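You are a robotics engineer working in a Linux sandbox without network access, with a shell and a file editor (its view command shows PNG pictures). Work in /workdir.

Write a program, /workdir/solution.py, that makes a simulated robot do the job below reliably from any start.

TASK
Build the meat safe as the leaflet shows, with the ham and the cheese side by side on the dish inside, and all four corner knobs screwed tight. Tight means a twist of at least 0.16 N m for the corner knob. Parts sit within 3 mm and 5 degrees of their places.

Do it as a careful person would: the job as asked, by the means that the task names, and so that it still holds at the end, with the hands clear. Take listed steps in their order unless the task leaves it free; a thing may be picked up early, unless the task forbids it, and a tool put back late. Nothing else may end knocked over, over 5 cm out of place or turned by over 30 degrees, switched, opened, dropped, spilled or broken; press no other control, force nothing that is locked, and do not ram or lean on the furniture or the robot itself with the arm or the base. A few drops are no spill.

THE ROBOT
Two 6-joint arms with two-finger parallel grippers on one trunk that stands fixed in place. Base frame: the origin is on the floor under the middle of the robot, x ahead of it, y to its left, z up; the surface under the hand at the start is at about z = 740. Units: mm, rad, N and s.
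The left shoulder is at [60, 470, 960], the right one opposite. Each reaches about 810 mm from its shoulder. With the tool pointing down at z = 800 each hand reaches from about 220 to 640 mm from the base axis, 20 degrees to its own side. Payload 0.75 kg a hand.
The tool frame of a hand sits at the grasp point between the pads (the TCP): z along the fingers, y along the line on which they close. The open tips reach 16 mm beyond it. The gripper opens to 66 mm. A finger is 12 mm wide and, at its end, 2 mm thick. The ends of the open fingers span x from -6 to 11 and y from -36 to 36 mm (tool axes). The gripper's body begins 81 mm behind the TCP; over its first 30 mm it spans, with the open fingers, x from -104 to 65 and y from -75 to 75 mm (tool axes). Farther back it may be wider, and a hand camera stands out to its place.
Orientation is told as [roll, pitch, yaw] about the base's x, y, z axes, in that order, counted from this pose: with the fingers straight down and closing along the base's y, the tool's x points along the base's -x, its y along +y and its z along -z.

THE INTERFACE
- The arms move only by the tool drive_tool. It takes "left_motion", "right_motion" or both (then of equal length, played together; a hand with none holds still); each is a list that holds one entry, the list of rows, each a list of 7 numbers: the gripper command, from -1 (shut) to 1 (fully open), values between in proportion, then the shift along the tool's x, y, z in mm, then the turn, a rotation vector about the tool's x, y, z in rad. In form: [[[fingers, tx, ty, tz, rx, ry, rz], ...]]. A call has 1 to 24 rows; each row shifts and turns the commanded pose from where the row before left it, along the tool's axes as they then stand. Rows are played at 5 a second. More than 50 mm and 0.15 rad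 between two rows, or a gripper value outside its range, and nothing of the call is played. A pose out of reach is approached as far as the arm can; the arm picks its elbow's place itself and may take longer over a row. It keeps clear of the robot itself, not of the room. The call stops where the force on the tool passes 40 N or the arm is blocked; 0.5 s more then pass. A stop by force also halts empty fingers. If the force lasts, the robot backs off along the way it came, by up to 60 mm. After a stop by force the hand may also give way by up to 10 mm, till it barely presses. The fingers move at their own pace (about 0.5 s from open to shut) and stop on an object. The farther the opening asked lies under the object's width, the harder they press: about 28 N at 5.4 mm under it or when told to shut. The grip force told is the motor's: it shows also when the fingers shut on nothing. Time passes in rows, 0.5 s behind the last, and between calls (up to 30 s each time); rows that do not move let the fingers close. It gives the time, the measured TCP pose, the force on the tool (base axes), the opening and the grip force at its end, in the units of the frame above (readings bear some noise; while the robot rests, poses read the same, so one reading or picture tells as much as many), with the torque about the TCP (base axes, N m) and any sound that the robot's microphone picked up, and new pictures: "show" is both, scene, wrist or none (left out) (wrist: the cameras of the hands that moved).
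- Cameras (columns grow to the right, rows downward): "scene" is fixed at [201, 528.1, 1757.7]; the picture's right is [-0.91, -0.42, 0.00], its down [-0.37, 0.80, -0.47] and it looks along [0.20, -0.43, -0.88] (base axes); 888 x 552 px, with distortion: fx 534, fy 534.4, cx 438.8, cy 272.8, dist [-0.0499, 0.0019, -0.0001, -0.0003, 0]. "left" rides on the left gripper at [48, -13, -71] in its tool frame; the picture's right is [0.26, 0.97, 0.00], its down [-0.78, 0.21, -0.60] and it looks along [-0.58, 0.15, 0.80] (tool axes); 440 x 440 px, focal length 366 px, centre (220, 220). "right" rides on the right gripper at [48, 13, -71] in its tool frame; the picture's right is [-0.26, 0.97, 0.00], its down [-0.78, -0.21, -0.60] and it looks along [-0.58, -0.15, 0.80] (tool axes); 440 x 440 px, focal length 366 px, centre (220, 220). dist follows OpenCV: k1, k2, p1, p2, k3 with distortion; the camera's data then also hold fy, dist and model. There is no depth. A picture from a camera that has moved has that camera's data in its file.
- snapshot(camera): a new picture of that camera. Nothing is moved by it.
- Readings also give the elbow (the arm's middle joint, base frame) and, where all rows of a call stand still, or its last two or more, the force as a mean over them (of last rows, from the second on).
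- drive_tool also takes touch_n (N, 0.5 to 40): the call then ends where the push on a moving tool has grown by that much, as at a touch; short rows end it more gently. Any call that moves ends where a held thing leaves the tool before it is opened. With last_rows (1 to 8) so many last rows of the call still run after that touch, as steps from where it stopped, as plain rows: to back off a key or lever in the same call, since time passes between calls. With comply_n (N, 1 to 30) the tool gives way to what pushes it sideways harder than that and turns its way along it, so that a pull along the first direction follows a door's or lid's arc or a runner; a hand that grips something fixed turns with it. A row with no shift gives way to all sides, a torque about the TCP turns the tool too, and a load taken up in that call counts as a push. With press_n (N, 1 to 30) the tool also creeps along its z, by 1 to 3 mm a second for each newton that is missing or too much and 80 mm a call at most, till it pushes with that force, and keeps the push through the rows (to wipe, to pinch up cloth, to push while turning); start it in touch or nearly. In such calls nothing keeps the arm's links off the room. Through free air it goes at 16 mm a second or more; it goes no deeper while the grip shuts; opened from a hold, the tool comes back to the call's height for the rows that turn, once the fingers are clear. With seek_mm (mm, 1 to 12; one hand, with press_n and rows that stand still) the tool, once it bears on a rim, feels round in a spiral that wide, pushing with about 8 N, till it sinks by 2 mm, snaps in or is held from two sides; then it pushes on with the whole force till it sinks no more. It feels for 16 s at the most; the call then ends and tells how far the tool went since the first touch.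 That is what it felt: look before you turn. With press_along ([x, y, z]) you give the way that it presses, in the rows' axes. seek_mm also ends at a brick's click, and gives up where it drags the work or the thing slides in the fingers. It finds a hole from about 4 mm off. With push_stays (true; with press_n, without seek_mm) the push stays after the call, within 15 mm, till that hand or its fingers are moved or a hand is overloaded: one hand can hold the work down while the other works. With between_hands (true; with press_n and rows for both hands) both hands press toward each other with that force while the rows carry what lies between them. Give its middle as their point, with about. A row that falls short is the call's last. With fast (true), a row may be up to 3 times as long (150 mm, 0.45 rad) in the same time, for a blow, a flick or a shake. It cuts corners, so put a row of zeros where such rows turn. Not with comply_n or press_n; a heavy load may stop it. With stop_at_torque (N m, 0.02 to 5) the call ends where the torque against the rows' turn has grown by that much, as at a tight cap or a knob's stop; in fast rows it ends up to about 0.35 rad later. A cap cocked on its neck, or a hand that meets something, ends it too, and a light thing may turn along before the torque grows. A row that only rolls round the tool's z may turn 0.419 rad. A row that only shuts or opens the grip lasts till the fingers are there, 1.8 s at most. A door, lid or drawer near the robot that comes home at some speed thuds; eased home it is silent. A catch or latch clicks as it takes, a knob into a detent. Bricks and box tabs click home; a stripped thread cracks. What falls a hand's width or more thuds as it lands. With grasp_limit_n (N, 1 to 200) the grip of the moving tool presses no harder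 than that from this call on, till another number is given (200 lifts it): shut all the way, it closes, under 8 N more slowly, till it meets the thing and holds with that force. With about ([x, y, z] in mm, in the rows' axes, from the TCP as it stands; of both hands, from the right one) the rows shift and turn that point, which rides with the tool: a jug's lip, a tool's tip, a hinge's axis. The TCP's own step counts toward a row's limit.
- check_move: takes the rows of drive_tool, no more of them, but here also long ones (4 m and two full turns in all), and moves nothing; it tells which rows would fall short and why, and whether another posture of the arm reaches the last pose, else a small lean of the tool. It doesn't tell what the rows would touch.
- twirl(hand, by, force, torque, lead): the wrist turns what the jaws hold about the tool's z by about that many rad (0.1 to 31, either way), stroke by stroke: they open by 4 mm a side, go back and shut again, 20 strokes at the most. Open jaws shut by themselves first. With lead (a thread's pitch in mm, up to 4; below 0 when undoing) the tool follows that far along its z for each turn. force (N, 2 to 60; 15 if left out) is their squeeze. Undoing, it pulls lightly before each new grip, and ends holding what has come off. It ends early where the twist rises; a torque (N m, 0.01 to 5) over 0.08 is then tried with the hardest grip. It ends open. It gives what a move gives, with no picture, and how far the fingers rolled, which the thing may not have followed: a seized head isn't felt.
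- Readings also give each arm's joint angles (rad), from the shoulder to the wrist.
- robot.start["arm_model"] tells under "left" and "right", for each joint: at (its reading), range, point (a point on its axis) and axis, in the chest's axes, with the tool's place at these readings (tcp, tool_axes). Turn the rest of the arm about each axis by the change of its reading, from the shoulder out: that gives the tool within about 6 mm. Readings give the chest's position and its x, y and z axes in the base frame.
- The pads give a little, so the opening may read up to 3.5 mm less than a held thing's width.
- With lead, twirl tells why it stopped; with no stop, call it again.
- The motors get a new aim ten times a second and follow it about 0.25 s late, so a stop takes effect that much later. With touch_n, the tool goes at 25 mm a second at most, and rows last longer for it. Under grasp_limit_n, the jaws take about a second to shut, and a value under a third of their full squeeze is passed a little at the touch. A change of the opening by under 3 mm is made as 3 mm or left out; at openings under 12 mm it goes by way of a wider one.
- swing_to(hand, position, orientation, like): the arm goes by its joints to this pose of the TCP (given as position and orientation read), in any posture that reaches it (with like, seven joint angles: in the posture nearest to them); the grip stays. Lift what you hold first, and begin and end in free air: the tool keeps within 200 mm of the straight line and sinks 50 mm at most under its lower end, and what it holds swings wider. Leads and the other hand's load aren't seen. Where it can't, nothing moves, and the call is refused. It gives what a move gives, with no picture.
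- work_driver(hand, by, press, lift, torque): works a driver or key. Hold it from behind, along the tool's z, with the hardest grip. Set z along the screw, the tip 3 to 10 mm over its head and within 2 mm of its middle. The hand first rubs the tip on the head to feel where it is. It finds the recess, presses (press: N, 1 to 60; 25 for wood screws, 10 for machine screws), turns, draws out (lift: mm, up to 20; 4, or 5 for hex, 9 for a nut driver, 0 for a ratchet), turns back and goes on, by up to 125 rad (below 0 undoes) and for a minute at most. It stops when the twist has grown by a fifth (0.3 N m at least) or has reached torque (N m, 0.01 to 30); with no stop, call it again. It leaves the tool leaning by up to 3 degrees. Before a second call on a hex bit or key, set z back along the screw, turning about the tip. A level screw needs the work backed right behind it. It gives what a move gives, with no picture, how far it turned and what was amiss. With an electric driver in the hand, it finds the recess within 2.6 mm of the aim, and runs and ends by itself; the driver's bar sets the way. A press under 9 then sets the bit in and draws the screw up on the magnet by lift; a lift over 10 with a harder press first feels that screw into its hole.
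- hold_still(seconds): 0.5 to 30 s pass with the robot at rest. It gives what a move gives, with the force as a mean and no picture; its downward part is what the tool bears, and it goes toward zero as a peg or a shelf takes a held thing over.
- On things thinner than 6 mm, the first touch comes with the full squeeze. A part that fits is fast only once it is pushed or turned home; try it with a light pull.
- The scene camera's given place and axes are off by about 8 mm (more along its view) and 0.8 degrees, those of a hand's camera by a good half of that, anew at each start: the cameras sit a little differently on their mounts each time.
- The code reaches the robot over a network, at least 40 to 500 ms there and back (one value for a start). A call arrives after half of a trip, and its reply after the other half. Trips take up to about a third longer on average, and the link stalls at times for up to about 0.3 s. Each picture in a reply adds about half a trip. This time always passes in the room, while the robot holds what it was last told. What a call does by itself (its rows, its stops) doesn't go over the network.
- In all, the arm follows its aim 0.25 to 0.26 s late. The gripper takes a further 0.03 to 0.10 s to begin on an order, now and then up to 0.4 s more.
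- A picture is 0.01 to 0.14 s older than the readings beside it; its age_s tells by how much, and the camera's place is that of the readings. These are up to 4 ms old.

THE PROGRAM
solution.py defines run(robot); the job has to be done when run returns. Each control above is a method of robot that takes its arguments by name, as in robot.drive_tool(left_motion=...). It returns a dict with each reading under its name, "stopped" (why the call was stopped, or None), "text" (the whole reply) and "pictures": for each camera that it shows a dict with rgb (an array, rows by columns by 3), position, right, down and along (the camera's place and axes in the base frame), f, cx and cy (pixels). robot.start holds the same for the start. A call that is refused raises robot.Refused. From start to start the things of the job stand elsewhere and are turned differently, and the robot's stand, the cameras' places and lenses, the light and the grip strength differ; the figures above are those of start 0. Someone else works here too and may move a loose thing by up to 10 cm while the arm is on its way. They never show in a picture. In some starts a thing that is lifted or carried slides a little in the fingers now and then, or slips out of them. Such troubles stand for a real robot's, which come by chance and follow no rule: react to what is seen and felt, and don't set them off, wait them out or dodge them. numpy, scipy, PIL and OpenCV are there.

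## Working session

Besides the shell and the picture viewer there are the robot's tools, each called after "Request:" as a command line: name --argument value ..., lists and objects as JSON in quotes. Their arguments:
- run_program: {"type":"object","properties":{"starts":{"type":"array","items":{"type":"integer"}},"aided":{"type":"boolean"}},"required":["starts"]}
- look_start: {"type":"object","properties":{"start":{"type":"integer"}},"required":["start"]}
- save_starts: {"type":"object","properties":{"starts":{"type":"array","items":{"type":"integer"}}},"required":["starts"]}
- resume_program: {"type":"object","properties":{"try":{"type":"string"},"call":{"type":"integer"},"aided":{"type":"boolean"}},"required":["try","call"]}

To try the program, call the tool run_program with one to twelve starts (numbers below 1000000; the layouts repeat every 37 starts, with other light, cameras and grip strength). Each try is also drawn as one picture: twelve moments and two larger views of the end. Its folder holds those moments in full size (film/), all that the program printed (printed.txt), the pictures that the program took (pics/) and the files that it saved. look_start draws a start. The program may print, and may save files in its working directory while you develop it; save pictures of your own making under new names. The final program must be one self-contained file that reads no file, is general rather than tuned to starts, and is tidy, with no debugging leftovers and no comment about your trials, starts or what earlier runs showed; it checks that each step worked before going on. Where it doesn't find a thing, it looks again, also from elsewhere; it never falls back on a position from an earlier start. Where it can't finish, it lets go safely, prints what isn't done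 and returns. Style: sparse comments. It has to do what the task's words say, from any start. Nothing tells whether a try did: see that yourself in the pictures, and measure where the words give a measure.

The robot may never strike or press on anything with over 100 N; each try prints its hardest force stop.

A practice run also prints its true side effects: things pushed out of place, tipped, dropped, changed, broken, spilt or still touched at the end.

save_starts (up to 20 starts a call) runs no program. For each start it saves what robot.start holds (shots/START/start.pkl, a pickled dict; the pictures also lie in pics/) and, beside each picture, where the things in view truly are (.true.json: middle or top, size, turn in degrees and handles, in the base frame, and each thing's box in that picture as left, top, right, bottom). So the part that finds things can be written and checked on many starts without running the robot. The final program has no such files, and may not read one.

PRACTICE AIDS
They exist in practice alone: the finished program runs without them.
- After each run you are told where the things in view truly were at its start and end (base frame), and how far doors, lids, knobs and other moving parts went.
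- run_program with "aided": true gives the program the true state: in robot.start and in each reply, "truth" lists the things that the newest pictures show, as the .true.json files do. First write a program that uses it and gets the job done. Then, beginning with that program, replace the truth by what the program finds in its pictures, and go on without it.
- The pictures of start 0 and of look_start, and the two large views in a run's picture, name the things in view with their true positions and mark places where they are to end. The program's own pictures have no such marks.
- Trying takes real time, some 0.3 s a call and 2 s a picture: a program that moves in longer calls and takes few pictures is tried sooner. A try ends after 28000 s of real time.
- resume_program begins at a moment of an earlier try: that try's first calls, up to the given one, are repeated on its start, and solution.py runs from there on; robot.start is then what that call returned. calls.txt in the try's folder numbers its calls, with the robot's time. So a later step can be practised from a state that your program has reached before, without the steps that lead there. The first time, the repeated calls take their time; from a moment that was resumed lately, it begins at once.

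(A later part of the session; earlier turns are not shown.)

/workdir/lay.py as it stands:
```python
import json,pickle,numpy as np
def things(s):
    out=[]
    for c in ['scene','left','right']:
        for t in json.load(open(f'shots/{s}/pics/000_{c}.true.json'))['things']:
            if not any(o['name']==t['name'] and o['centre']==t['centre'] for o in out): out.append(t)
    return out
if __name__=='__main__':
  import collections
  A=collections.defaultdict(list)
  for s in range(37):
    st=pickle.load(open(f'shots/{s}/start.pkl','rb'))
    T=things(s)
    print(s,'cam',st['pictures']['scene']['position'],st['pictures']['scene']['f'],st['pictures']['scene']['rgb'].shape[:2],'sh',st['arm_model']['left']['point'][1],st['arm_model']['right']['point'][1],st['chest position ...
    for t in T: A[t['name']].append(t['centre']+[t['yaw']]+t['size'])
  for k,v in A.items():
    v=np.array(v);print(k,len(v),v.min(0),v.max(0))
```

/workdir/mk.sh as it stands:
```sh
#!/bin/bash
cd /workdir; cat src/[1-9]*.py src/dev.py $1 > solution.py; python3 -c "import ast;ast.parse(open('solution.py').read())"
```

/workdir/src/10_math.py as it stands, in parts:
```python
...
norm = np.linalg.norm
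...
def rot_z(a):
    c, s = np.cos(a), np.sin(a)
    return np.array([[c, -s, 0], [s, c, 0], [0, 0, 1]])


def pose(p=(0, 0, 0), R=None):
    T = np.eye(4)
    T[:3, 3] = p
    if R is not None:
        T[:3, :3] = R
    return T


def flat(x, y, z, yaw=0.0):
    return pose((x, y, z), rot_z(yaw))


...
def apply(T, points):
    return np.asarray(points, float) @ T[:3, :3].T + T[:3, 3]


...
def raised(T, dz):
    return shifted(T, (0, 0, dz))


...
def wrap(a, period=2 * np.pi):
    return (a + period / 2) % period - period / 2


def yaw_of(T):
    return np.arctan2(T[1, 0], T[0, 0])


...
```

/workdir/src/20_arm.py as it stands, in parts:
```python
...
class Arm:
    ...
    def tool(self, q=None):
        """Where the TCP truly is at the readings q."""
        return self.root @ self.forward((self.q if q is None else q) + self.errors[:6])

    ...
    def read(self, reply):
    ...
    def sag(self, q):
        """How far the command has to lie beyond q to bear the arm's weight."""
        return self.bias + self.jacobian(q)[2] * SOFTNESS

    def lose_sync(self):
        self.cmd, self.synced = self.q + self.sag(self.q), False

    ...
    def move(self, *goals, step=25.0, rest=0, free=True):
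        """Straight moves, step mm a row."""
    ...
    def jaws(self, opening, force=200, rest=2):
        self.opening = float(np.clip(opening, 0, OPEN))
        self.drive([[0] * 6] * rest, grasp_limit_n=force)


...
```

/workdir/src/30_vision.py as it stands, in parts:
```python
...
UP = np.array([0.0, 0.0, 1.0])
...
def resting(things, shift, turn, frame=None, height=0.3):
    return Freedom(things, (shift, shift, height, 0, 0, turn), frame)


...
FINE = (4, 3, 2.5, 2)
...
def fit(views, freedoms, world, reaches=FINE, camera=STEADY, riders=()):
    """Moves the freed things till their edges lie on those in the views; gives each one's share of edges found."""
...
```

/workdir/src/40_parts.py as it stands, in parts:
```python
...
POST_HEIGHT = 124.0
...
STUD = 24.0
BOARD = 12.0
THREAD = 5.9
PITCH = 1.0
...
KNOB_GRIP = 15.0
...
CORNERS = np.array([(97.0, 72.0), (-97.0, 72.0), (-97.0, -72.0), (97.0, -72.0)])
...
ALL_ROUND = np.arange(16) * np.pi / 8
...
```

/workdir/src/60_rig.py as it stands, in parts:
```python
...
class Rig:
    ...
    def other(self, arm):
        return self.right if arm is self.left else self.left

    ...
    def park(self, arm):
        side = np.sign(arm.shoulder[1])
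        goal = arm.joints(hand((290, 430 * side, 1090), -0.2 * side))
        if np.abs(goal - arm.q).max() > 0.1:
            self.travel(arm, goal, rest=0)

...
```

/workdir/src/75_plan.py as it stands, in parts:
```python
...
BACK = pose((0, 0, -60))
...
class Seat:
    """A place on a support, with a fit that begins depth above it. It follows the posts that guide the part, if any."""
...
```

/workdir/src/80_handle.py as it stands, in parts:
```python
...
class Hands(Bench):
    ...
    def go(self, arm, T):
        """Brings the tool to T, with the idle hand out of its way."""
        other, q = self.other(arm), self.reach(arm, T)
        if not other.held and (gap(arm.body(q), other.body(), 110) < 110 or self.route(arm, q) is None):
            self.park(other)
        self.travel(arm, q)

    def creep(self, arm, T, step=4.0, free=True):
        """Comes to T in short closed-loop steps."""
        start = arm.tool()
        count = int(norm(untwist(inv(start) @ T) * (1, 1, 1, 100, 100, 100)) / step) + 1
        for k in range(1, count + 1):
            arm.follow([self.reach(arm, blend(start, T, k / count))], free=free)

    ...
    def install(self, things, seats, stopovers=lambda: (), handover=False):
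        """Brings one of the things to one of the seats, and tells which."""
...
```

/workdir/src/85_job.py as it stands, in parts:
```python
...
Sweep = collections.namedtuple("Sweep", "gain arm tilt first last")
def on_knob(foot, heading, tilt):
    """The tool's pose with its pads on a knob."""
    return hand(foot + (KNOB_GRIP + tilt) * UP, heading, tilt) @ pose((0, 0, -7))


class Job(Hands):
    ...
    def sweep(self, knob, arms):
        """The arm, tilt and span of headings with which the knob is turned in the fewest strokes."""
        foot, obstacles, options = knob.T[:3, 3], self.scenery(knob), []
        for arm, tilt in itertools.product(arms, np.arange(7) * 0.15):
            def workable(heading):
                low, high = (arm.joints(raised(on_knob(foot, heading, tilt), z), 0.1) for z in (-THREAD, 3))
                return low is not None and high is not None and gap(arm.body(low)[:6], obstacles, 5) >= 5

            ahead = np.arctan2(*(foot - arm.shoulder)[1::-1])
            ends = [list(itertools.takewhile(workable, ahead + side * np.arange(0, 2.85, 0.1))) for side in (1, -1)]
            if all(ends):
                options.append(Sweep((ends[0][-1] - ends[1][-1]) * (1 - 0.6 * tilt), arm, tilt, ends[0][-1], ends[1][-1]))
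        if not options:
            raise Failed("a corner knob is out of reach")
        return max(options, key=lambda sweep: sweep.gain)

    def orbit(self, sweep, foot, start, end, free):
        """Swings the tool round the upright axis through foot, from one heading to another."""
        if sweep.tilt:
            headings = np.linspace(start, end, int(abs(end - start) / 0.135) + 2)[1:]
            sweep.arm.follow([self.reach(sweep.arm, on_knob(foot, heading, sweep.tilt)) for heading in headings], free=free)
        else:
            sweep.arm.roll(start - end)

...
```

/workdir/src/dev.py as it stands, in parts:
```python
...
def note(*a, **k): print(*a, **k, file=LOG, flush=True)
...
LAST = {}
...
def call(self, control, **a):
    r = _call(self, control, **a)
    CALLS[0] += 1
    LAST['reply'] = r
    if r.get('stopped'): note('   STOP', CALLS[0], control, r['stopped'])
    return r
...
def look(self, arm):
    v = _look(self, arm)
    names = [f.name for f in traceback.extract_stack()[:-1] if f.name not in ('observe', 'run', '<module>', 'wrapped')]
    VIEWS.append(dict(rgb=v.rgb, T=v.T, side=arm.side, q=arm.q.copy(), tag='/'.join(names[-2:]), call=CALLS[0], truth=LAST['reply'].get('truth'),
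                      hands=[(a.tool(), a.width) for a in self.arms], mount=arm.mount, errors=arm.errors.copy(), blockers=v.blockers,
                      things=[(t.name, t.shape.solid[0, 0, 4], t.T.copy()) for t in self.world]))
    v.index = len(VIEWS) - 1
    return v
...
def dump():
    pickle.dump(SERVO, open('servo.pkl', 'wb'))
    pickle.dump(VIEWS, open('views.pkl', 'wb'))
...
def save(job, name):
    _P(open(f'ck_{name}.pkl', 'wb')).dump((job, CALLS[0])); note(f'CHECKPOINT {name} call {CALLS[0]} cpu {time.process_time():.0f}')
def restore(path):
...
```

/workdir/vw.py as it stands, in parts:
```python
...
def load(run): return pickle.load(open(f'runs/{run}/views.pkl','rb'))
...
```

```bash
cd /workdir; python3 - <<'E'
s=open('src/85_job.py').read()
s=s.replace('''                options.append(Sweep((ends[0][-1] - ends[1][-1]) * (1 - 0.6 * tilt), arm, tilt, ends[0][-1], ends[1][-1]))
''','''                gain = (ends[0][-1] - ends[1][-1]) * (1 - 0.6 * tilt) - norm(foot - arm.shoulder) / 1000
                options.append(Sweep(gain, arm, tilt, ends[0][-1], ends[1][-1]))
''')
open('src/85_job.py','w').write(s)
from lay import things
print([(t['name'],t['centre']) for t in things(25) if 'knob' in t['name']])
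E
cat > exp11.py <<'E'

def run(robot):
    LAST['robot'] = robot
    self = job = restore('/workdir/runs/019_start25/ck_set_frame.pkl')
    try:
        job.call('hold_still', seconds=0.5)
        for a in job.arms: a.lose_sync()
        import json
        listed = [t['centre'] for c in ('scene', 'left', 'right') for t in json.load(open(f'/workdir/shots/25/pics/000_{c}.true.json'))['things'] if 'knob' in t['name']]
        knob = min(job.knobs, key=lambda k: norm(k.T[:2, 3] - listed[0][:2]))
        post = job.corners[3]
        seats = [Seat(self.base, flat(*CORNERS[3], POST_HEIGHT + BOARD + THREAD, a), STUD - BOARD - THREAD, [post]) for a in ALL_ROUND]
        job.install([knob], seats)
        save(job, 'on')
        orbit_test(job, knob, [job.right])
    except Failed as e: print('FAILED', e); traceback.print_exc()
    finally: dump()

def orbit_test(self, knob, arms):
    def truth():
        return [(t['centre'], t['yaw']) for t in LAST['reply'].get('truth', []) if ('knob' in t['name'] and norm(np.array(t['centre'][:2]) - knob.T[:2, 3]) < 30) or 'safe base' in t['name']]
    w = self.sweep(knob, arms); arm = w.arm
    note(w)
    arm.opening = knob.shape.opening
    self.park(self.other(arm))
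    mid = (w.first + w.last) / 2
    self.go(arm, on_knob(knob.T[:3, 3], mid, w.tilt) @ pose((0, 0, -34)))
    fit([self.look(arm)], [resting([knob], 1.5, 0, height=0.05)], self.world, FINE)
    arm.move(on_knob(knob.T[:3, 3], mid, w.tilt), step=6)
    at, total = mid, 0
    foot_now = lambda: apply(arm.tool(), (0, 0, 7)) - (KNOB_GRIP + w.tilt) * UP
    for n in range(27):
        self.orbit(w, knob.T[:3, 3], at, w.first, True)
        before = knob.T
        fit([self.look(arm)], [resting([knob], 1.5, 0, height=0.05)], self.world, FINE)
        note(n, 'total', round(total, 1), 'back miss', foot_now() - before[:3, 3], 'seen', (knob.T - before)[:3, 3], knob.T[:3, 3], truth())
        for _ in range(2):
            self.creep(arm, on_knob(knob.T[:3, 3], w.first, w.tilt))
        m0, t0 = foot_now() - knob.T[:3, 3], arm.twist
        arm.jaws(0, rest=4)
        note('    open', m0, round(t0, 2), 'shut', foot_now() - knob.T[:3, 3], round(arm.twist, 2), arm.width, 'y-lean', round(57 * arm.tool()[2, 1], 1))
        h0 = yaw_of(arm.tool() @ pose(R=rot_z(-np.pi / 2)))
        foot = knob.T[:3, 3] - (0, 0, 1.0)
        hs = np.linspace(w.first, w.last, 5)
        for a, b in zip(hs, hs[1:]):
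            self.orbit(w, foot, a, b, False)
            note('      ', f'{arm.twist:.2f}', 'Mz', LAST['reply'][arm.side + '_moment'], 'F', arm.force, foot_now() - knob.T[:3, 3], 'y-lean', round(57 * arm.tool()[2, 1], 1), 'lag', 1000 * (arm.cmd - arm.q - arm.sag(arm.q)))
        turned_by = wrap(h0 - yaw_of(arm.tool() @ pose(R=rot_z(-np.pi / 2))) - np.pi) + np.pi
        total += turned_by
        knob.T = raised(knob.T, -PITCH * turned_by / 2 / np.pi * (total < 38.5))
        arm.jaws(knob.shape.opening)
        at = w.last
        if total > 43: break
    arm.move(arm.tool() @ BACK, step=8)
    self.look(arm); note(truth())
E
./mk.sh exp11.py
```

```text
[('corner knob', [366.0, -523.0, 750.0]), ('corner knob', [442.0, -604.0, 750.0])]
```

Request:
resume_program --try "019_start25" --call 716 --aided true

```text
start 25: the program ran to its end; ended at 1564 s after 252 calls; force stops 0; side effects: safe knob0 is still touched; safe post2 does not stay where it was left; safe frame does not stay where it was left; safe knob0 does not stay where it was left; picture: runs/029_start25/film.png
truly, at the start (base frame, mm): safe base middle [378.0, -47.0, 754.0], turned -88.0 degrees; larder dish middle [552.0, 8.0, 749.0], turned -91.0 degrees; piece of ham middle [574.0, -129.0, 759.0], turned -38.0 degrees; small cheese middle [650.0, -275.0, 758.0], turned -21.0 degrees; corner post middle [331.0, 140.0, 829.0], turned -95.0 degrees; corner post middle [391.0, 135.0, 829.0], turned 175.0 degrees; corner post middle [451.0, 130.0, 829.0], turned -95.0 degrees; corner post middle [510.0, 125.0, 829.0], turned -5.0 degrees; long mesh panel middle [369.0, 355.0, 810.0], turned 22.0 degrees; short mesh panel middle [387.0, 311.0, 810.0], turned 22.0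 degrees; long mesh panel middle [405.0, 266.0, 810.0], turned 22.0 degrees; short mesh panel middle [424.0, 222.0, 810.0], turned 22.0 degrees; top frame middle [377.0, -331.0, 746.0], turned -89.0 degrees; mesh lid middle [638.0, -431.0, 759.0], turned 67.0 degrees; corner knob middle [366.0, -523.0, 750.0], turned -100.0 degrees; corner knob middle [442.0, -604.0, 750.0], turned -115.0 degrees
truly, at the end (base frame, mm): safe base middle [378.0, -47.0, 754.0], turned -88.0 degrees; larder dish middle [379.0, -46.0, 774.0], turned -88.0 degrees; piece of ham middle [379.0, -10.0, 788.0], turned -88.0 degrees; small cheese middle [381.0, -82.0, 787.0], turned -81.0 degrees; corner post middle [302.0, 47.0, 834.0], turned -88.0 degrees; corner post middle [453.0, -142.0, 834.0], turned 92.0 degrees; corner post middle [446.0, 52.0, 836.0], turned -180.0 degrees; corner post middle [309.0, -147.0, 834.0], turned 2.0 degrees; long mesh panel middle [306.0, -49.0, 831.0], turned 92.0 degrees; short mesh panel middle [373.0, 50.0, 831.0], turned 2.0 degrees; long mesh panel middle [450.0, -46.0, 831.0], turned -88.0 degrees; short mesh panel middle [381.0, -144.0, 831.0], turned -178.0 degrees; top frame middle [376.0, -47.0, 901.0], turned 92.0 degrees; mesh lid middle [638.0, -431.0, 759.0], turned 67.0 degrees; corner knob middle [445.0, 52.0, 918.0], turned -140.0 degrees; corner knob middle [442.0, -604.0, 750.0], turned -115.0 degrees
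FAILED right arm stopped: stopped in row 4 (right hand): the held thing left the tool; the commanded pose is now the measured one
Traceback (most recent call last):
  File "solution.py", line 1711, in run
    orbit_test(job, knob, [job.right])
    ~~~~~~~~~~^^^^^^^^^^^^^^^^^^^^^^^^
  File "solution.py", line 1742, in orbit_test
    self.orbit(w, foot, a, b, False)
    ~~~~~~~~~~^^^^^^^^^^^^^^^^^^^^^^
  File "solution.py", line 1618, in orbit
    sweep.arm.follow([self.reach(sweep.arm, on_knob(foot, heading, sweep.tilt)) for heading in headings], free=free)
    ~~~~~~~~~~~~~~~~^^^^^^^^^^^^^^^^^^^^^^^^^^^^^^^^^^^^^^^^^^^^^^^^^^^^^^^^^^^^^^^^^^^^^^^^^^^^^^^^^^^^^^^^^^^^^^^^
  File "solution.py", line 1661, in follow
    _follow(self, way, rest, free)
    ~~~~~~~^^^^^^^^^^^^^^^^^^^^^^^
  File "solution.py", line 300, in follow
    self.play(cmds, rest)
    ~~~~~~~~~^^^^^^^^^^^^
  File "solution.py", line 274, in play
    self.drive(steps + [[0] * 6] * rest)
    ~~~~~~~~~~^^^^^^^^^^^^^^^^^^^^^^^^^^
  File "solution.py", line 262, in drive
    raise Stopped(f"{self.side} arm stopped: {reply['stopped']}")
<run_path>.Stopped: right arm stopped: stopped in row 4 (right hand): the held thing left the tool; the commanded pose is now the measured one
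```

```bash
cd /workdir; cut -c1-230 runs/029_start25/log.txt | head -150
```

```text
PLAN knob right 1.1 tilt 28 [-1.15 -2.77 21.  ]   call 717
   refind knob [0] share 0.88 of 48 moved [ 0.68 -0.23 -0.62 -0.    0.   -0.36]
   refind knob [0, 1] share 0.90 of 48 moved [ 0.1   0.07 -0.32 -0.    0.   -0.81]
   refind knob [0, 1, 2] share 0.90 of 48 moved [ 0.03  0.01 -0.01 -0.    0.   -1.06]
   shut 23.4 miss [ 0.1  -0.44  0.43 -0.06  0.1  -0.16]
   study knob [3] share 0.92 of 26 moved [ 0.3  -0.28 -0.36  0.    0.01 -0.  ]
   study knob [4, 5, 6] share 0.97 of 98 moved [ 0.82  0.11  1.51 -0.   -0.06  0.  ] base 1/2 [-0.07 -0.17  0.05] post 52/67 [-0.28 -0.17 -0.16]
   try 0 15:+1.1(1.1) 12:-2.8(0.9) 11:-0.7(1.0) 10:-2.2(0.5) 3:-2.4(0.5) -1:+1.6(0.6) -2:+2.3(1.1) [-0.1  0.1  0.5]
   study knob [7, 8] share 0.97 of 65 moved [ 0.59  0.42  0.33 -0.02 -0.    0.08] base 1/2 [ 0.16 -0.47 -0.17] post 24/26 [-0.46 -0.04 -0.24]
   study knob [7, 8] share 0.95 of 63 moved [ 0.04 -0.    0.1  -0.   -0.    0.  ] base 1/2 [ 0.05 -0.26 -0.01] post 24/28 [-0.14 -0.03 -0.07]
   sits? across 0.3 up 0.3 turn 0.0
   study knob [9, 10] share 0.91 of 96 moved [-0.28  0.48  0.34 -0.02 -0.01 -0.  ] base 1/2 [-0.04  0.35  0.17] post 19/23 [ 0.69 -0.04  0.24]
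   study knob [9, 10] share 0.91 of 96 moved [-0.57  0.37  0.1  -0.   -0.   -0.  ] base 1/2 [0.16 0.04 0.01] post 19/23 [ 0.11 -0.04  0.03]
   sits? across 1.1 up 0.3 turn 0.0
CHECKPOINT on call 757 cpu 18
Sweep(gain=np.float64(0.44857399814903653), arm=<<run_path>.Arm object at 0x7f63e08b8cd0>, tilt=np.float64(0.75), first=np.float64(1.9383815764293355), last=np.float64(-0.061618423570664604))
0 total 0 back miss [ 0.83 -1.19 -0.53] seen [-0.01  0.45  0.01] [443.81  54.63 911.17] [([378.0, -47.0, 754.0], -88.0), ([447.0, 53.0, 922.0], -119.0)]
    open [-1.77 -0.32 -4.4 ] 0.05 shut [-0.98 -0.55 -0.43] -0.07 23.6 y-lean 0.3
       0.04 Mz [-0.06, 0.05, 0.09] F [3.8 4.2 0.6] [ 0.02  1.39 -0.31] y-lean 0.2 lag [  4.54 -18.45  22.58  -0.69 -14.1   -0.84]
       0.02 Mz [-0.11, 0.1, 0.05] F [3.3 3.6 1.6] [ 1.15  1.1  -0.33] y-lean 0.3 lag [  6.78 -16.08  16.19 -11.81  -4.91   9.79]
       -0.01 Mz [0.0, 0.12, 0.04] F [-3.3 -5.6  0.7] [ 1.04 -0.28 -0.29] y-lean 0.3 lag [  6.8   14.19 -11.42   0.31   8.97  -3.07]
       0.03 Mz [0.02, -0.05, 0.06] F [-2.5 -6.4  0.1] [ 1.12 -1.22 -0.5 ] y-lean 0.5 lag [  7.49  26.17 -34.86  -0.8   17.91  -9.64]
1 total 2.0 back miss [ 0.31 -1.13  1.3 ] seen [-0.32 -0.32  0.01] [443.49  54.31 910.86] [([378.0, -47.0, 754.0], -88.0), ([447.0, 53.0, 922.0], 128.0)]
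    open [ 0.38 -0.74 -3.38] -0.02 shut [-0.17  0.43 -3.56] -0.06 23.6 y-lean 0.1
       0.03 Mz [-0.03, 0.03, 0.07] F [ 4.6  4.2 -1.5] [ 0.7   0.36 -3.52] y-lean 0.3 lag [  5.45 -21.2   17.78   1.15  -9.22  -2.37]
       0.04 Mz [-0.13, 0.07, 0.04] F [ 4.3  4.8 -2.2] [ 1.18  0.03 -3.44] y-lean 0.3 lag [  7.36 -19.48  13.84  -8.93  -6.     6.69]
       0.03 Mz [0.02, -0.03, 0.05] F [-2.  -6.2 -1. ] [ 0.17 -1.04 -2.38] y-lean 0.2 lag [  6.72  14.12 -14.93  -3.42   7.55  -1.09]
       0.06 Mz [-0.06, 0.0, 0.03] F [-2.5 -6.4 -1.5] [ 0.29 -0.64 -3.38] y-lean 0.1 lag [  6.45  14.81 -19.32  -4.54   9.    -1.66]
2 total 4.0 back miss [ 0.63 -0.37 -1.  ] seen [-0.07 -0.08  0.  ] [443.43  54.23 910.55] [([378.0, -47.0, 754.0], -88.0), ([447.0, 53.0, 922.0], 13.0)]
    open [ 0.92 -0.14  0.4 ] -0.03 shut [-0.06 -0.83  0.2 ] 0.05 23.6 y-lean -0.2
       0.01 Mz [-0.07, 0.07, 0.07] F [3.9 3.  0.3] [ 0.84  0.55 -1.19] y-lean -0.1 lag [  5.9  -15.96  12.68  -5.49  -3.39   9.74]
       0.06 Mz [-0.14, 0.04, 0.03] F [3.5 4.9 0.2] [ 1.64  0.38 -1.1 ] y-lean 0.1 lag [  7.82 -15.9   12.18 -10.47  -0.75  12.41]
       0.06 Mz [-0.05, 0.04, 0.06] F [-2.5 -5.5  0. ] [ 1.19 -0.64 -1.09] y-lean 0.4 lag [  7.85  14.66 -13.82  -0.82  11.51  -3.54]
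       0.02 Mz [0.04, -0.06, 0.07] F [-2.6 -7.5  0. ] [ 0.78 -0.63 -1.22] y-lean 0.0 lag [ 6.07 12.58 -9.66 -1.24  3.32  2.3 ]
3 total 6.0 back miss [ 0.7  -0.43 -0.07] seen [ 0.02 -0.18  0.  ] [443.45  54.05 910.23] [([378.0, -47.0, 754.0], -88.0), ([447.0, 53.0, 921.0], -103.0)]
    open [-0.22 -1.05 -4.1 ] 0.03 shut [-0.14 -0.47 -3.18] -0.08 23.9 y-lean 0.2
       0.01 Mz [-0.09, 0.06, 0.06] F [ 4.6  3.7 -0.1] [ 0.27 -0.3  -3.33] y-lean 0.3 lag [  8.54 -17.32   7.03 -17.91  -4.12  20.54]
       0.07 Mz [-0.14, 0.07, 0.07] F [3.6 4.4 0.7] [ 1.07 -0.07 -3.15] y-lean 0.4 lag [  9.09 -18.61  13.   -20.69  -5.61  18.83]
       0.05 Mz [0.0, -0.03, 0.05] F [-2.2 -5.6 -1. ] [ 0.49 -0.72 -0.3 ] y-lean 0.5 lag [  6.92  17.54 -16.14  -1.12  10.79  -4.9 ]
       0.03 Mz [0.01, -0.06, 0.05] F [-1.9 -7.7 -1.7] [-0.45 -0.64 -0.92] y-lean 0.2 lag [  6.38  23.74 -27.11  -8.29  11.36  -0.18]
4 total 8.0 back miss [ 0.54 -1.28  0.55] seen [-0.04  0.19  0.  ] [443.4   54.24 909.92] [([378.0, -47.0, 754.0], -88.0), ([447.0, 53.0, 921.0], 142.0)]
    open [-0.16 -0.36 -0.71] -0.0 shut [ 0.02  0.78 -3.25] 0.01 23.9 y-lean 0.2
       0.05 Mz [0.03, 0.0, 0.07] F [ 5.   4.4 -2.2] [ 0.21  0.2  -3.4 ] y-lean 0.2 lag [  6.64 -19.23  11.28 -10.08  -5.76  13.12]
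       0.06 Mz [-0.11, -0.01, 0.02] F [ 4.5  4.3 -1.6] [ 0.42 -0.27 -3.3 ] y-lean 0.2 lag [  6.94 -16.5    7.19 -10.93  -0.34  10.44]
       0.02 Mz [0.04, 0.01, 0.07] F [-2.8 -6.  -0.4] [ 0.3  -0.14 -2.14] y-lean 0.1 lag [  5.17  13.35 -14.45   4.02  10.5   -6.06]
       0.07 Mz [-0.01, -0.07, 0.09] F [-2.6 -7.  -1.6] [ 0.69 -0.68 -3.  ] y-lean 0.3 lag [  6.56  20.15 -29.06  -1.06  16.21  -8.55]
5 total 10.0 back miss [-1.03 -0.05  1.49] seen [0.11 0.15 0.01] [443.52  54.39 909.61] [([378.0, -47.0, 754.0], -88.0), ([447.0, 53.0, 921.0], 28.0)]
    open [-1.27 -0.58 -0.61] 0.01 shut [-0.24 -0.29 -0.66] -0.02 23.8 y-lean 0.2
       0.02 Mz [-0.06, 0.07, 0.09] F [4.8 3.8 0. ] [ 0.5   1.22 -0.79] y-lean 0.2 lag [  4.51 -19.52  19.06  -2.04  -7.67  -1.56]
       0.06 Mz [-0.02, -0.03, 0.05] F [ 2.7  3.8 -1.7] [ 1.06  0.21 -0.66] y-lean 0.4 lag [  6.66 -16.32  12.88  -6.42  -3.31  -1.62]
       0.05 Mz [0.02, -0.02, 0.07] F [-1.6 -4.7  0.7] [ 0.31 -0.36 -0.77] y-lean 0.2 lag [  4.39  15.4  -12.11   4.5    4.81 -10.62]
       0.02 Mz [0.02, 0.02, 0.05] F [-2.5 -7.1  0.3] [ 0.01 -0.88 -0.63] y-lean 0.5 lag [  3.64  29.29 -41.45   8.4   19.79 -20.56]
6 total 12.0 back miss [-0.32 -1.18 -1.61] seen [ 0.05 -0.3   0.01] [443.57  54.09 909.3 ] [([378.0, -47.0, 754.0], -88.0), ([447.0, 53.0, 921.0], -84.0)]
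    open [-0.38 -0.8  -1.49] -0.05 shut [ 0.12  0.05 -1.22] -0.17 23.4 y-lean 0.2
       0.04 Mz [-0.03, 0.01, 0.06] F [ 4.2  4.4 -0.9] [-0.11  0.89 -1.2 ] y-lean 0.1 lag [  3.69 -18.06  15.89  -1.07  -6.06  -1.42]
       0.03 Mz [-0.12, 0.09, 0.04] F [ 3.8  4.1 -1.1] [ 1.14  0.55 -1.2 ] y-lean 0.3 lag [  5.49 -19.29  17.46  -0.46  -6.33  -6.96]
       0.06 Mz [-0.06, 0.03, 0.04] F [-2.5 -6.8  0.8] [ 0.9   0.41 -1.38] y-lean 0.3 lag [  3.82  10.32  -5.14   5.3    0.68 -16.85]
       0.16 Mz [-0.22, 0.17, 0.01] F [0.7 2.2 4.7] [ 0.75 -0.52 -1.27] y-lean 0.5 lag [  4.31  12.71 -10.43   5.38   3.44 -17.1 ]
7 total 14.0 back miss [-0.77 -1.32 -1.2 ] seen [-0.1  -0.01  0.01] [443.47  54.08 908.99] [([378.0, -47.0, 754.0], -88.0), ([447.0, 53.0, 920.0], 161.0)]
    open [-1.12 -1.34 -1.88] -0.04 shut [-0.5  -0.24 -1.54] -0.02 23.6 y-lean 0.1
       0.01 Mz [-0.02, 0.09, 0.1] F [3.9 2.9 0.2] [ 0.41  0.93 -1.53] y-lean 0.2 lag [  5.97 -22.53  21.93  -7.47 -11.28   5.6 ]
       0.04 Mz [-0.18, 0.09, 0.02] F [3.4 4.1 0.2] [ 1.72  1.13 -1.38] y-lean 0.4 lag [  5.94 -23.21  23.43  -2.31  -7.67  -7.35]
       0.10 Mz [-0.13, 0.06, 0.05] F [-2.4 -6.5 -0.2] [ 2.39  0.97 -1.44] y-lean 0.3 lag [  4.89   7.92  -3.02  10.13   4.07 -20.35]
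       0.08 Mz [-0.05, -0.03, 0.06] F [-2.2 -7.  -0.4] [ 0.84 -1.03 -1.69] y-lean 0.6 lag [  3.47  19.36 -27.04  12.43  11.26 -27.54]
8 total 16.0 back miss [-0.18 -0.53 -1.79] seen [-0.04  0.71  0.01] [443.43  54.79 908.67] [([378.0, -47.0, 754.0], -88.0), ([447.0, 54.0, 920.0], 44.0)]
    open [ 0.45 -0.92 -4.61] -0.01 shut [ 0.19 -0.31 -4.01] -0.06 23.8 y-lean 0.4
       0.07 Mz [-0.02, 0.0, 0.1] F [ 5.6  4.3 -0.9] [ 0.98  0.62 -3.94] y-lean 0.6 lag [  7.25 -27.6   24.96  -8.88 -12.93   0.73]
       0.07 Mz [-0.08, 0.0, 0.05] F [ 3.7  2.9 -1.3] [ 1.74  0.91 -3.77] y-lean 0.4 lag [  6.33 -28.03  27.46  -3.4  -12.54  -5.47]
       0.07 Mz [-0.1, 0.11, 0.05] F [-2.8 -6.5  0.1] [ 2.64  0.84 -2.44] y-lean 0.3 lag [  4.81   2.31   6.02   4.09  -6.94 -17.8 ]
       0.07 Mz [-0.04, -0.05, 0.06] F [-2.1 -7.2  1.2] [ 0.91 -1.7  -2.92] y-lean 0.7 lag [  6.28  21.67 -32.31   2.85  13.43 -27.7 ]
9 total 18.1 back miss [-0.28 -0.75 -0.9 ] seen [-0.03 -0.29  0.01] [443.4   54.51 908.36] [([378.0, -47.0, 754.0], -88.0), ([447.0, 53.0, 920.0], -72.0)]
    open [ 1.16  1.54 -0.3 ] -0.01 shut [ 0.52  2.4  -0.09] 0.06 23.9 y-lean -0.4
       0.06 Mz [-0.07, 0.01, 0.09] F [ 5.2  4.1 -0.2] [ 1.51  2.   -0.26] y-lean 0.2 lag [  6.45 -26.12  31.28  -9.86 -12.53   4.48]
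       0.07 Mz [-0.13, 0.02, 0.04] F [ 4.4  4.  -0.8] [ 2.71  1.71 -0.43] y-lean 0.5 lag [  6.96 -27.33  35.46  -4.47 -16.42  -5.82]
       0.06 Mz [-0.04, 0.0, 0.05] F [-3.2 -6.1  0.3] [ 3.48  1.17 -0.32] y-lean 0.6 lag [  5.59   5.68   4.46   7.76  -2.2  -24.3 ]
       0.01 Mz [-0.01, -0.02, 0.01] F [-1.3 -6.5  1.2] [ 1.8  -1.1  -0.49] y-lean 0.8 lag [  6.3    7.03   3.88   2.7   -5.28 -18.53]
10 total 20.1 back miss [-1.43 -0.52 -1.22] seen [-0.15 -0.33  0.  ] [443.25  54.18 908.04] [([378.0, -47.0, 754.0], -88.0), ([447.0, 53.0, 919.0], 172.0)]
    open [-0.38 -1.23 -4.06] -0.05 shut [-0.38 -1.53 -4.25] -0.08 23.9 y-lean 0.5
       -0.02 Mz [-0.1, 0.15, 0.1] F [3.7 3.7 0.5] [ 0.52  0.99 -4.43] y-lean 0.6 lag [  6.35 -28.83  26.78  -7.09 -13.76  -0.43]
       0.03 Mz [-0.12, 0.1, 0.05] F [4.4 3.5 0.1] [ 1.8   1.82 -4.22] y-lean 0.5 lag [  6.48 -32.01  34.82  -8.2  -17.19  -2.61]
       0.05 Mz [-0.04, -0.07, 0.01] F [-2.7 -5.  -1. ] [ 2.93  1.76 -2.55] y-lean 0.5 lag [  5.25  -0.79  10.93   0.82  -7.54 -17.28]
       0.03 Mz [0.01, -0.08, 0.05] F [-3.5 -7.6 -1.7] [ 0.35 -0.91 -2.75] y-lean 0.7 lag [  3.64  12.62 -16.47   7.4    3.54 -29.85]
11 total 22.1 back miss [-0.92 -1.06 -0.58] seen [0.39 0.66 0.01] [443.64  54.83 907.73] [([378.0, -47.0, 754.0], -88.0), ([447.0, 54.0, 919.0], 60.0)]
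    open [-0.56 -0.92 -1.13] -0.01 shut [-1.06 -1.23 -1.49] -0.06 23.6 y-lean 0.5
       0.04 Mz [-0.06, 0.04, 0.08] F [4.6 3.5 0.2] [ 0.24  2.03 -1.37] y-lean 0.6 lag [  5.13 -29.4   36.9   -3.71 -21.5   -6.07]
       0.05 Mz [-0.11, 0.06, 0.06] F [ 4.2  4.1 -0.3] [ 2.44  2.22 -1.38] y-lean 0.7 lag [  7.67 -30.51  38.51 -13.31 -17.24   0.28]
       0.02 Mz [0.03, 0.02, 0.06] F [-3.4 -5.6  0.2] [ 3.97  2.15 -1.12] y-lean 0.6 lag [  5.85   1.11  10.4    5.64  -3.42 -19.81]
       0.05 Mz [-0.04, -0.09, 0.04] F [-2.6 -6.6  0.3] [ 1.35 -1.72 -1.56] y-lean 1.0 lag [  5.53  26.74 -40.47  10.29  18.1  -37.95]
12 total 24.1 back miss [-0.7  -0.44 -3.2 ] seen [-0.13 -0.24  0.01] [443.51  54.6  907.41] [([378.0, -47.0, 754.0], -88.0), ([447.0, 53.0, 919.0], -53.0)]
    open [-0.52 -0.5   2.61] -0.0 shut [-0.66 -0.44  2.83] -0.0 23.4 y-lean -0.1
       -0.01 Mz [-0.01, 0.09, 0.07] F [4.3 2.6 0.3] [1.93 2.49 3.05] y-lean 0.2 lag [  6.68 -21.17  29.96 -14.52  -7.18   5.22]
       0.09 Mz [-0.18, 0.05, 0.06] F [3.4 3.5 1.3] [3.46 2.17 2.98] y-lean 0.5 lag [  6.71 -22.44  33.49   0.92  -7.3  -13.51]
       0.08 Mz [-0.02, -0.03, 0.08] F [-2.7 -6.1  0.2] [4.36 2.55 3.09] y-lean 0.4 lag [  3.8    4.06  15.3   14.18  -9.3  -24.21]
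       0.01 Mz [0.01, -0.02, 0.03] F [-1.8 -7.2  0.8] [-0.15 -0.68  2.44] y-lean 1.2 lag [  0.77  27.93 -33.17  16.85  10.74 -40.08]
13 total 26.1 back miss [-0.62 -0.88 -1.36] seen [ 0.12 -0.04  0.  ] [443.63  54.56 907.09] [([378.0, -47.0, 754.0], -88.0), ([447.0, 54.0, 918.0], -170.0)]
    open [ 0.15 -1.08 -4.48] 0.0 shut [ 0.07 -0.92 -4.18] 0.07 23.6 y-lean 0.1
       0.09 Mz [-0.11, -0.05, 0.07] F [ 4.1  3.2 -0.9] [ 1.73  0.35 -3.95] y-lean 0.5 lag [  7.67 -31.29  33.78  -1.75 -18.36  -2.8 ]
       0.09 Mz [-0.13, 0.0, 0.05] F [ 3.7  3.7 -0.7] [ 2.87  1.7  -3.64] y-lean 0.4 lag [  5.73 -36.07  45.36   4.94 -26.86 -15.47]
       0.11 Mz [-0.07, 0.06, 0.11] F [-4.3 -7.  -1.2] [ 3.99  1.43 -1.75] y-lean 0.3 lag [  3.85  -0.59  10.45  14.35  -9.81 -29.99]
       0.08 Mz [-0.03, -0.07, 0.08] F [-2.4 -7.7 -2.1] [ 1.47 -2.51 -2.32] y-lean 1.1 lag [  5.25  19.37 -29.25  11.78   7.57 -43.69]
14 total 28.2 back miss [-0.77 -0.61 -0.91] seen [-0.02 -0.19  0.01] [443.61  54.36 906.78] [([378.0, -47.0, 754.0], -88.0), ([447.0, 53.0, 918.0], 73.0)]
    open [-0.05 -0.3   0.19] 0.01 shut [0.1  0.02 0.16] 0.06 23.8 y-lean -0.0
       0.03 Mz [-0.07, 0.04, 0.07] F [ 4.8  3.8 -0.5] [1.97 2.54 0.57] y-lean 0.3 lag [  5.41 -28.85  40.89  -2.19 -16.03  -6.9 ]
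       0.07 Mz [-0.19, 0.08, 0.05] F [ 4.4  3.7 -0.6] [3.68 2.08 0.35] y-lean 0.5 lag [  6.6  -29.85  42.64   3.48 -17.83 -16.09]
       0.09 Mz [-0.1, -0.01, 0.04] F [-3.8 -6.5 -0.2] [5.67 2.08 0.68] y-lean 0.5 lag [  6.49  -1.74  20.04   7.66 -12.46 -20.28]
       0.06 Mz [-0.05, -0.03, 0.04] F [-3.  -7.2  1.1] [ 0.79 -0.97  0.15] y-lean 1.4 lag [  4.11  22.89 -27.82   8.72  10.28 -39.48]
15 total 30.2 back miss [-0.85  0.15 -0.19] seen [-0.41  0.08  0.01] [443.2   54.44 906.46] [([378.0, -47.0, 754.0], -88.0), ([447.0, 53.0, 918.0], -46.0)]
    open [-0.92  0.03 -4.03] -0.04 shut [ 0.01 -2.48 -2.94] 0.06 23.8 y-lean 0.3
       0.01 Mz [-0.12, 0.06, 0.06] F [4.9 4.4 0.6] [ 1.61  0.79 -2.95] y-lean 0.5 lag [  8.48 -31.01  34.04  -8.5  -17.81   4.3 ]
       0.08 Mz [-0.16, 0.06, 0.06] F [3.4 4.8 0.8] [ 2.8   1.61 -2.61] y-lean 0.5 lag [  6.64 -31.96  37.4    0.42 -14.99 -11.56]
       0.06 Mz [-0.08, 0.04, 0.03] F [-4.5 -8.7 -1.8] [ 4.8   2.13 -0.62] y-lean 0.4 lag [  4.09  -0.54  11.99  19.34  -7.27 -32.57]
       0.05 Mz [-0.07, 0.0, 0.01] F [-3.1 -7.8 -1. ] [ 0.33 -1.01 -1.52] y-lean 0.8 lag [  2.63  12.24 -12.17  10.8   -1.47 -32.31]
16 total 32.2 back miss [-0.16 -0.86  0.63] seen [0.33 0.02 0.01] [443.53  54.46 906.15] [([378.0, -47.0, 754.0], -88.0), ([447.0, 53.0, 917.0], -164.0)]
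    open [-0.33  0.22  0.02] 0.08 shut [ 0.22 -0.13 -0.42] 0.05 23.8 y-lean 0.2
       0.03 Mz [0.01, 0.06, 0.1] F [ 4.6  3.4 -1. ] [ 1.7   2.56 -0.26] y-lean 0.4 lag [  5.29 -29.59  38.43  -3.72 -12.96  -6.92]
       0.07 Mz [-0.17, 0.08, 0.06] F [2.7 3.6 0.9] [ 3.68  2.05 -0.27] y-lean 0.5 lag [  7.61 -31.    41.4   -1.24 -14.94 -11.07]
       0.13 Mz [-0.08, 0.01, 0.11] F [-2.8 -7.   0.7] [5.27 2.65 0.29] y-lean 0.5 lag [  3.99  -4.13  23.09  14.47 -17.13 -31.5 ]
       0.10 Mz [-0.09, 0.0, 0.05] F [-2.4 -6.8  0.6] [ 1.47 -0.34 -0.86] y-lean 1.2 lag [  3.83  13.3  -13.17  12.3    4.79 -36.5 ]
17 total 34.3 back miss [-0.54 -0.6   0.69] seen [-0.08  0.25  0.  ] [443.45  54.71 905.83] [([378.0, -47.0, 754.0], -88.0), ([447.0, 54.0, 917.0], 79.0)]
    open [ 0.25  0.1  -0.64] 0.04 shut [ 0.09  1.64 -2.18] -0.04 23.9 y-lean 0.4
       0.06 Mz [-0.06, -0.01, 0.06] F [ 4.4  3.2 -1.5] [ 1.42  1.56 -2.1 ] y-lean 0.5 lag [  6.06 -27.9   28.42  -8.78  -6.14  -3.59]
       0.08 Mz [-0.16, 0.08, 0.08] F [ 3.   3.8 -1.8] [ 2.75  2.23 -2.14] y-lean 0.4 lag [  5.65 -33.43  40.44   3.05 -15.07 -15.78]
       0.07 Mz [-0.04, 0.04, 0.08] F [-4.6 -8.3 -1. ] [ 4.84  1.83 -2.  ] y-lean 0.6 lag [  5.95   0.41   7.67  14.38  -2.8  -32.95]
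       0.05 Mz [-0.05, -0.04, 0.02] F [-2.  -6.8 -1.6] [ 1.11 -1.76 -2.33] y-lean 1.2 lag [  5.02  24.83 -38.56  11.17  14.51 -44.82]
18 total 36.3 back miss [ 0.18 -0.77 -0.89] seen [ 0.   -0.36  0.01] [443.45  54.35 905.51] [([378.0, -47.0, 754.0], -88.0), ([447.0, 53.0, 917.0], -36.0)]
    open [-0.43 -1.42 -2.88] 0.04 shut [ 0.42 -1.23 -2.86] 0.06 23.8 y-lean 0.2
       0.07 Mz [-0.04, 0.03, 0.12] F [ 4.7  2.8 -0.7] [ 1.83  1.54 -2.48] y-lean 0.6 lag [  6.75 -34.34  43.    -0.29 -20.52  -9.28]
       -0.00 Mz [-0.09, 0.11, 0.03] F [ 3.4  2.6 -0.1] [ 2.9   2.5  -2.22] y-lean 0.7 lag [  5.58 -35.05  43.76   3.08 -16.17 -20.69]
       0.06 Mz [0.02, 0.01, 0.1] F [-4.1 -7.9  0.5] [ 5.22  2.35 -0.96] y-lean 0.5 lag [  4.37  -2.96  16.43  16.21 -12.1  -34.77]
       0.31 Mz [-0.1, 0.05, 0.32] F [-1.3 -7.6 -0.1] [ 0.15 -0.55 -1.71] y-lean 1.1 lag [  1.61  16.72 -22.96  14.38   5.58 -41.87]
19 total 38.3 back miss [-0.27 -0.71  0.34] seen [-0.1  -0.23  0.  ] [443.35  54.12 905.19] [([378.0, -47.0, 754.0], -88.0), ([447.0, 53.0, 916.0], -138.0)]
    open [-0.1  -0.4   0.47] 0.04 shut [ 0.05 -0.09  0.43] 0.05 23.6 y-lean -0.2
       0.18 Mz [0.02, 0.03, 0.28] F [ 5.7  6.2 -0.8] [0.64 4.06 0.65] y-lean 0.3 lag [  3.55 -32.88  46.08  -7.87 -17.09   0.7 ]
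       -0.04 Mz [0.05, -0.01, -0.03] F [ 7.4  9.6 -1.2] [3.69 7.21 4.29] y-lean 1.0 lag [  2.46 -36.27  58.62   1.85  -9.42 -27.83]
       0.09 Mz [0.03, -0.01, 0.15] F [-0.3 -4.2 -0.1] [9.74 4.85 6.39] y-lean 1.1 lag [  7.47  -2.69  31.35  26.08  -6.11 -42.61]
   STOP 968 drive_tool stopped in row 4 (right hand): the held thing left the tool; the commanded pose is now the measured one
```

```bash
cd /workdir; cat > d3.py <<'E'
import pickle,numpy as np
np.set_printoptions(suppress=True, precision=1, linewidth=200)
S=pickle.load(open('runs/029_start25/servo.pkl','rb'))
S=[s for s in S if s['call']>757]
for s in S[:22]+S[100:116]:
    print(s['call'],s['who'][:6],len(s['way']),'want',s['way'][-1].round(2).tolist(),'miss',1000*(s['way'][-1]-s['q']),'bias',1000*s['bias'],'band',1000*s['band'])
E
python3 d3.py; grep -n "9[56][0-9]" runs/029_start25/calls.txt | tail -12 | cut -c1-300
```

```text
759 travel 19 want [0.92, 0.51, 1.36, 0.03, 0.52, -0.04] miss [ 1.  -0.1  2.3 -4.9 -0.9  2.3] bias [ -0.5 -13.6   3.2   1.9  -0.6   0.9] band [ 5.4 11.1  4.7  3.8  1.5  5.6]
761 move 6 want [0.92, 0.62, 1.26, 0.03, 0.51, -0.04] miss [ 2.   7.5 -8.7 -9.2  6.1  9.1] bias [ -0.3 -13.7   3.7   0.9  -0.8   1.3] band [ 5.3 11.1  4.9  3.5  1.6  5.5]
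762 orbit 8 want [0.72, 1.02, 0.52, 0.74, 1.35, -1.3] miss [ 1.8  3.3 -7.3  1.4  2.5 -3.3] bias [ -0.3 -12.2   2.   -0.9   0.4   3.1] band [ 5.3 11.6  5.4  4.1  1.2  6.1]
764 creep 1 want [0.72, 1.02, 0.51, 0.73, 1.35, -1.3] miss [ -0.9   1.7 -17.8  -2.5   8.8  10. ] bias [  0.  -11.5   0.5  -0.6   0.9   2.5] band [ 5.2 11.8  5.8  4.2  1.4  6.2]
765 creep 1 want [0.72, 1.02, 0.52, 0.74, 1.35, -1.31] miss [-0.7  0.6 -8.4 -1.3  3.4  5.5] bias [ -0.2 -11.2  -1.5  -1.1   2.7   4.5] band [ 5.2 11.9  6.4  4.   1.9  5.7]
766 creep 1 want [0.72, 1.02, 0.51, 0.73, 1.35, -1.3] miss [ -1.    2.1 -18.1  -2.9   5.5   6.6] bias [ -0.2 -11.   -3.2  -1.1   3.3   5.6] band [ 5.2 11.9  6.9  4.   2.1  6. ]
768 orbit 4 want [0.8, 0.7, 1.11, 0.63, 0.78, -0.98] miss [ -0.6  -6.5  15.    3.5 -11.7  -7.2] bias [ -0.2 -10.6  -5.2  -1.7   4.4   6.9] band [ 5.2 12.   7.5  4.2  2.4  6.4]
769 orbit 4 want [0.93, 0.62, 1.26, 0.03, 0.51, -0.03] miss [ 1.6 -4.1  8.6 -7.6 -2.5  3.4] bias [ -0.2 -10.6  -5.2  -1.7   4.4   6.9] band [ 5.2 12.   7.5  4.2  2.4  6.4]
770 orbit 4 want [1.05, 0.7, 1.11, -0.58, 0.78, 0.91] miss [ 1.6  2.2 -3.9  4.5  6.5 -9.4] bias [ -0.2 -10.6  -5.2  -1.7   4.4   6.9] band [ 5.2 12.   7.5  4.2  2.4  6.4]
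771 orbit 4 want [1.13, 1.02, 0.52, -0.69, 1.35, 1.24] miss [  2.3  14.2 -27.4   3.4  15.5 -16. ] bias [ -0.2 -10.6  -5.2  -1.7   4.4   6.9] band [ 5.2 12.   7.5  4.2  2.4  6.4]
773 orbit 15 want [0.72, 1.02, 0.51, 0.73, 1.35, -1.3] miss [  0.8  18.4 -31.4   0.3  16.    4.6] bias [ -0.2 -10.6  -5.2  -1.7   4.4   6.9] band [ 5.2 12.   7.5  4.2  2.4  6.4]
775 creep 1 want [0.72, 1.01, 0.52, 0.74, 1.35, -1.31] miss [ 1.3 -2.   6.3 -1.8 -7.6 -6. ] bias [ 0.  -8.6 -7.2 -1.7  6.4  7.8] band [ 5.1 12.6  8.1  4.2  3.   6.1]
776 creep 1 want [0.72, 1.01, 0.52, 0.74, 1.35, -1.31] miss [ 0.4 -5.   0.9  3.6 -1.2 -2.2] bias [ 0.  -9.  -5.9 -2.   4.9  7.8] band [ 5.1 12.5  7.8  4.1  2.6  6.1]
778 orbit 4 want [0.8, 0.7, 1.11, 0.63, 0.78, -0.98] miss [ 0.3 -8.7 10.   5.  -6.5 -8.6] bias [ 0.1 -9.  -5.7 -1.3  4.7  7.4] band [ 5.1 12.5  7.8  3.9  2.7  6.2]
779 orbit 4 want [0.93, 0.62, 1.26, 0.03, 0.51, -0.03] miss [ 2.2 -7.   6.  -5.  -3.3  0.5] bias [ 0.1 -9.  -5.7 -1.3  4.7  7.4] band [ 5.1 12.5  7.8  3.9  2.7  6.2]
780 orbit 4 want [1.05, 0.7, 1.11, -0.58, 0.78, 0.91] miss [ 1.6  1.6 -7.1  0.5  4.9 -7.3] bias [ 0.1 -9.  -5.7 -1.3  4.7  7.4] band [ 5.1 12.5  7.8  3.9  2.7  6.2]
781 orbit 4 want [1.13, 1.01, 0.53, -0.69, 1.34, 1.24] miss [  1.3   2.3 -11.5  -0.7   6.4  -7.9] bias [ 0.1 -9.  -5.7 -1.3  4.7  7.4] band [ 5.1 12.5  7.8  3.9  2.7  6.2]
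783 orbit 15 want [0.72, 1.01, 0.52, 0.74, 1.35, -1.31] miss [ 0.3 -2.   2.1  3.3 -0.3 -4.6] bias [ 0.1 -9.  -5.7 -1.3  4.7  7.4] band [ 5.1 12.5  7.8  3.9  2.7  6.2]
785 creep 1 want [0.72, 1.01, 0.52, 0.74, 1.35, -1.31] miss [ 1.  -7.9 -9.5 -1.4  1.8  2.2] bias [ 0.2 -9.4 -5.3 -0.6  4.6  6.5] band [ 5.1 12.4  7.7  4.1  2.6  6.5]
786 creep 1 want [0.72, 1.02, 0.53, 0.74, 1.35, -1.31] miss [ 0.3  2.3 -7.1 -0.7  1.4  1.7] bias [ 0.2 -9.4 -7.2 -0.9  4.6  6.9] band [ 5.1 12.4  7.1  4.   2.6  6.4]
787 creep 1 want [0.72, 1.02, 0.53, 0.74, 1.35, -1.31] miss [ 0.2  0.8  7.7  1.1 -5.8 -8.2] bias [ 0.2 -9.  -8.6 -0.9  4.6  6.9] band [ 5.1 12.2  7.6  4.   2.6  6.4]
788 creep 1 want [0.72, 1.01, 0.52, 0.74, 1.35, -1.31] miss [ 0.9 -1.4  4.3  1.2 -0.4  1.7] bias [ 0.2 -8.8 -7.1 -0.7  3.5  5.3] band [ 5.1 12.2  7.1  3.9  2.3  5.9]
900 creep 1 want [0.72, 1.02, 0.53, 0.74, 1.34, -1.31] miss [  0.5   2.  -14.9  -3.6   7.    7.5] bias [  0.9  12.1 -44.1  -3.4  21.2  20.4] band [ 4.9 18.2 17.1  2.6  7.   3.7]
901 creep 1 want [0.72, 1.02, 0.53, 0.74, 1.34, -1.31] miss [  0.5   2.3 -17.1   2.    8.6   7.6] bias [  0.9  12.5 -46.1  -4.1  22.6  21.9] band [ 4.9 18.3 17.7  2.8  7.4  4.1]
903 orbit 4 want [0.8, 0.71, 1.12, 0.64, 0.77, -0.99] miss [  2.7 -12.9  15.5   1.  -10.4  -7.4] bias [  0.9  12.9 -48.1  -3.7  24.4  23.4] band [ 4.9 18.5 18.3  2.7  7.9  4.6]
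904 orbit 4 want [0.93, 0.63, 1.26, 0.03, 0.5, -0.03] miss [  0.8 -17.7  27.1   7.6 -18.9 -20.1] bias [  0.9  12.9 -48.1  -3.7  24.4  23.4] band [ 4.9 18.5 18.3  2.7  7.9  4.6]
905 orbit 4 want [1.05, 0.71, 1.12, -0.59, 0.77, 0.92] miss [ -1.1 -19.1  28.8  16.9 -17.6 -34.6] bias [  0.9  12.9 -48.1  -3.7  24.4  23.4] band [ 4.9 18.5 18.3  2.7  7.9  4.6]
906 orbit 4 want [1.13, 1.01, 0.54, -0.69, 1.34, 1.25] miss [  0.3   0.9 -10.9  14.4  -0.2 -48.3] bias [  0.9  12.9 -48.1  -3.7  24.4  23.4] band [ 4.9 18.5 18.3  2.7  7.9  4.6]
908 orbit 15 want [0.72, 1.02, 0.53, 0.74, 1.34, -1.31] miss [ 0.1  3.4 -9.1 -0.8  1.  -3.2] bias [  0.9  12.9 -48.1  -3.7  24.4  23.4] band [ 4.9 18.5 18.3  2.7  7.9  4.6]
910 creep 1 want [0.72, 1.01, 0.53, 0.74, 1.34, -1.31] miss [-0.   1.4 -4.   0.2 -0.  -1.6] bias [  0.9  13.6 -50.   -3.9  24.6  22.8] band [ 4.9 18.7 18.8  2.6  8.   4.8]
911 creep 1 want [0.72, 1.01, 0.53, 0.74, 1.34, -1.31] miss [ 0.4 -2.5  5.8  0.5 -5.2 -1.2] bias [  0.9  13.9 -50.8  -3.9  24.6  22.4] band [ 4.9 18.7 19.1  2.6  8.   4.9]
913 orbit 4 want [0.8, 0.71, 1.12, 0.64, 0.77, -0.99] miss [  0.5 -10.3  22.1   0.5  -8.4 -11.9] bias [  1.   13.4 -49.6  -3.9  23.5  22.2] band [ 4.9 18.6 18.7  2.6  7.6  5. ]
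914 orbit 4 want [0.93, 0.63, 1.26, 0.03, 0.5, -0.03] miss [  1.7 -11.3  23.9   6.1 -10.2 -21.1] bias [  1.   13.4 -49.6  -3.9  23.5  22.2] band [ 4.9 18.6 18.7  2.6  7.6  5. ]
915 orbit 4 want [1.05, 0.71, 1.12, -0.59, 0.77, 0.92] miss [  1.6 -20.4  38.7  10.2 -20.1 -25.2] bias [  1.   13.4 -49.6  -3.9  23.5  22.2] band [ 4.9 18.6 18.7  2.6  7.6  5. ]
916 orbit 4 want [1.13, 1.01, 0.54, -0.69, 1.33, 1.25] miss [ -0.8   4.3  -9.1  11.3   2.7 -44.4] bias [  1.   13.4 -49.6  -3.9  23.5  22.2] band [ 4.9 18.6 18.7  2.6  7.6  5. ]
918 orbit 15 want [0.72, 1.01, 0.54, 0.74, 1.34, -1.32] miss [ -1.9   6.6 -12.5   2.1   6.5   3.3] bias [  1.   13.4 -49.6  -3.9  23.5  22.2] band [ 4.9 18.6 18.7  2.6  7.6  5. ]
920 creep 1 want [0.72, 1.01, 0.54, 0.74, 1.34, -1.32] miss [-0.4 -6.3 -2.2 -5.1  1.5  0.9] bias [  0.6  14.7 -51.6  -3.5  24.8  22.8] band [ 5.  19.  19.3  2.8  8.   4.8]
921 creep 1 want [0.72, 1.01, 0.54, 0.74, 1.34, -1.32] miss [ -0.4  -3.3  15.1   0.6 -12.2  -7. ] bias [  0.6  13.5 -52.   -4.5  25.1  23. ] band [ 5.  18.6 19.5  2.5  8.1  4.8]
957:957 1548.2 s drive_tool
958:958 1549.5 s drive_tool
959:959 1551.2 s drive_tool
960:960 1554.9 s drive_tool
961:961 1555.0 s snapshot
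962:962 1555.8 s drive_tool
963:963 1556.6 s drive_tool
964:964 1558.2 s drive_tool
965:965 1559.6 s drive_tool
966:966 1561.0 s drive_tool
967:967 1562.4 s drive_tool
968:968 1564.2 s drive_tool
```

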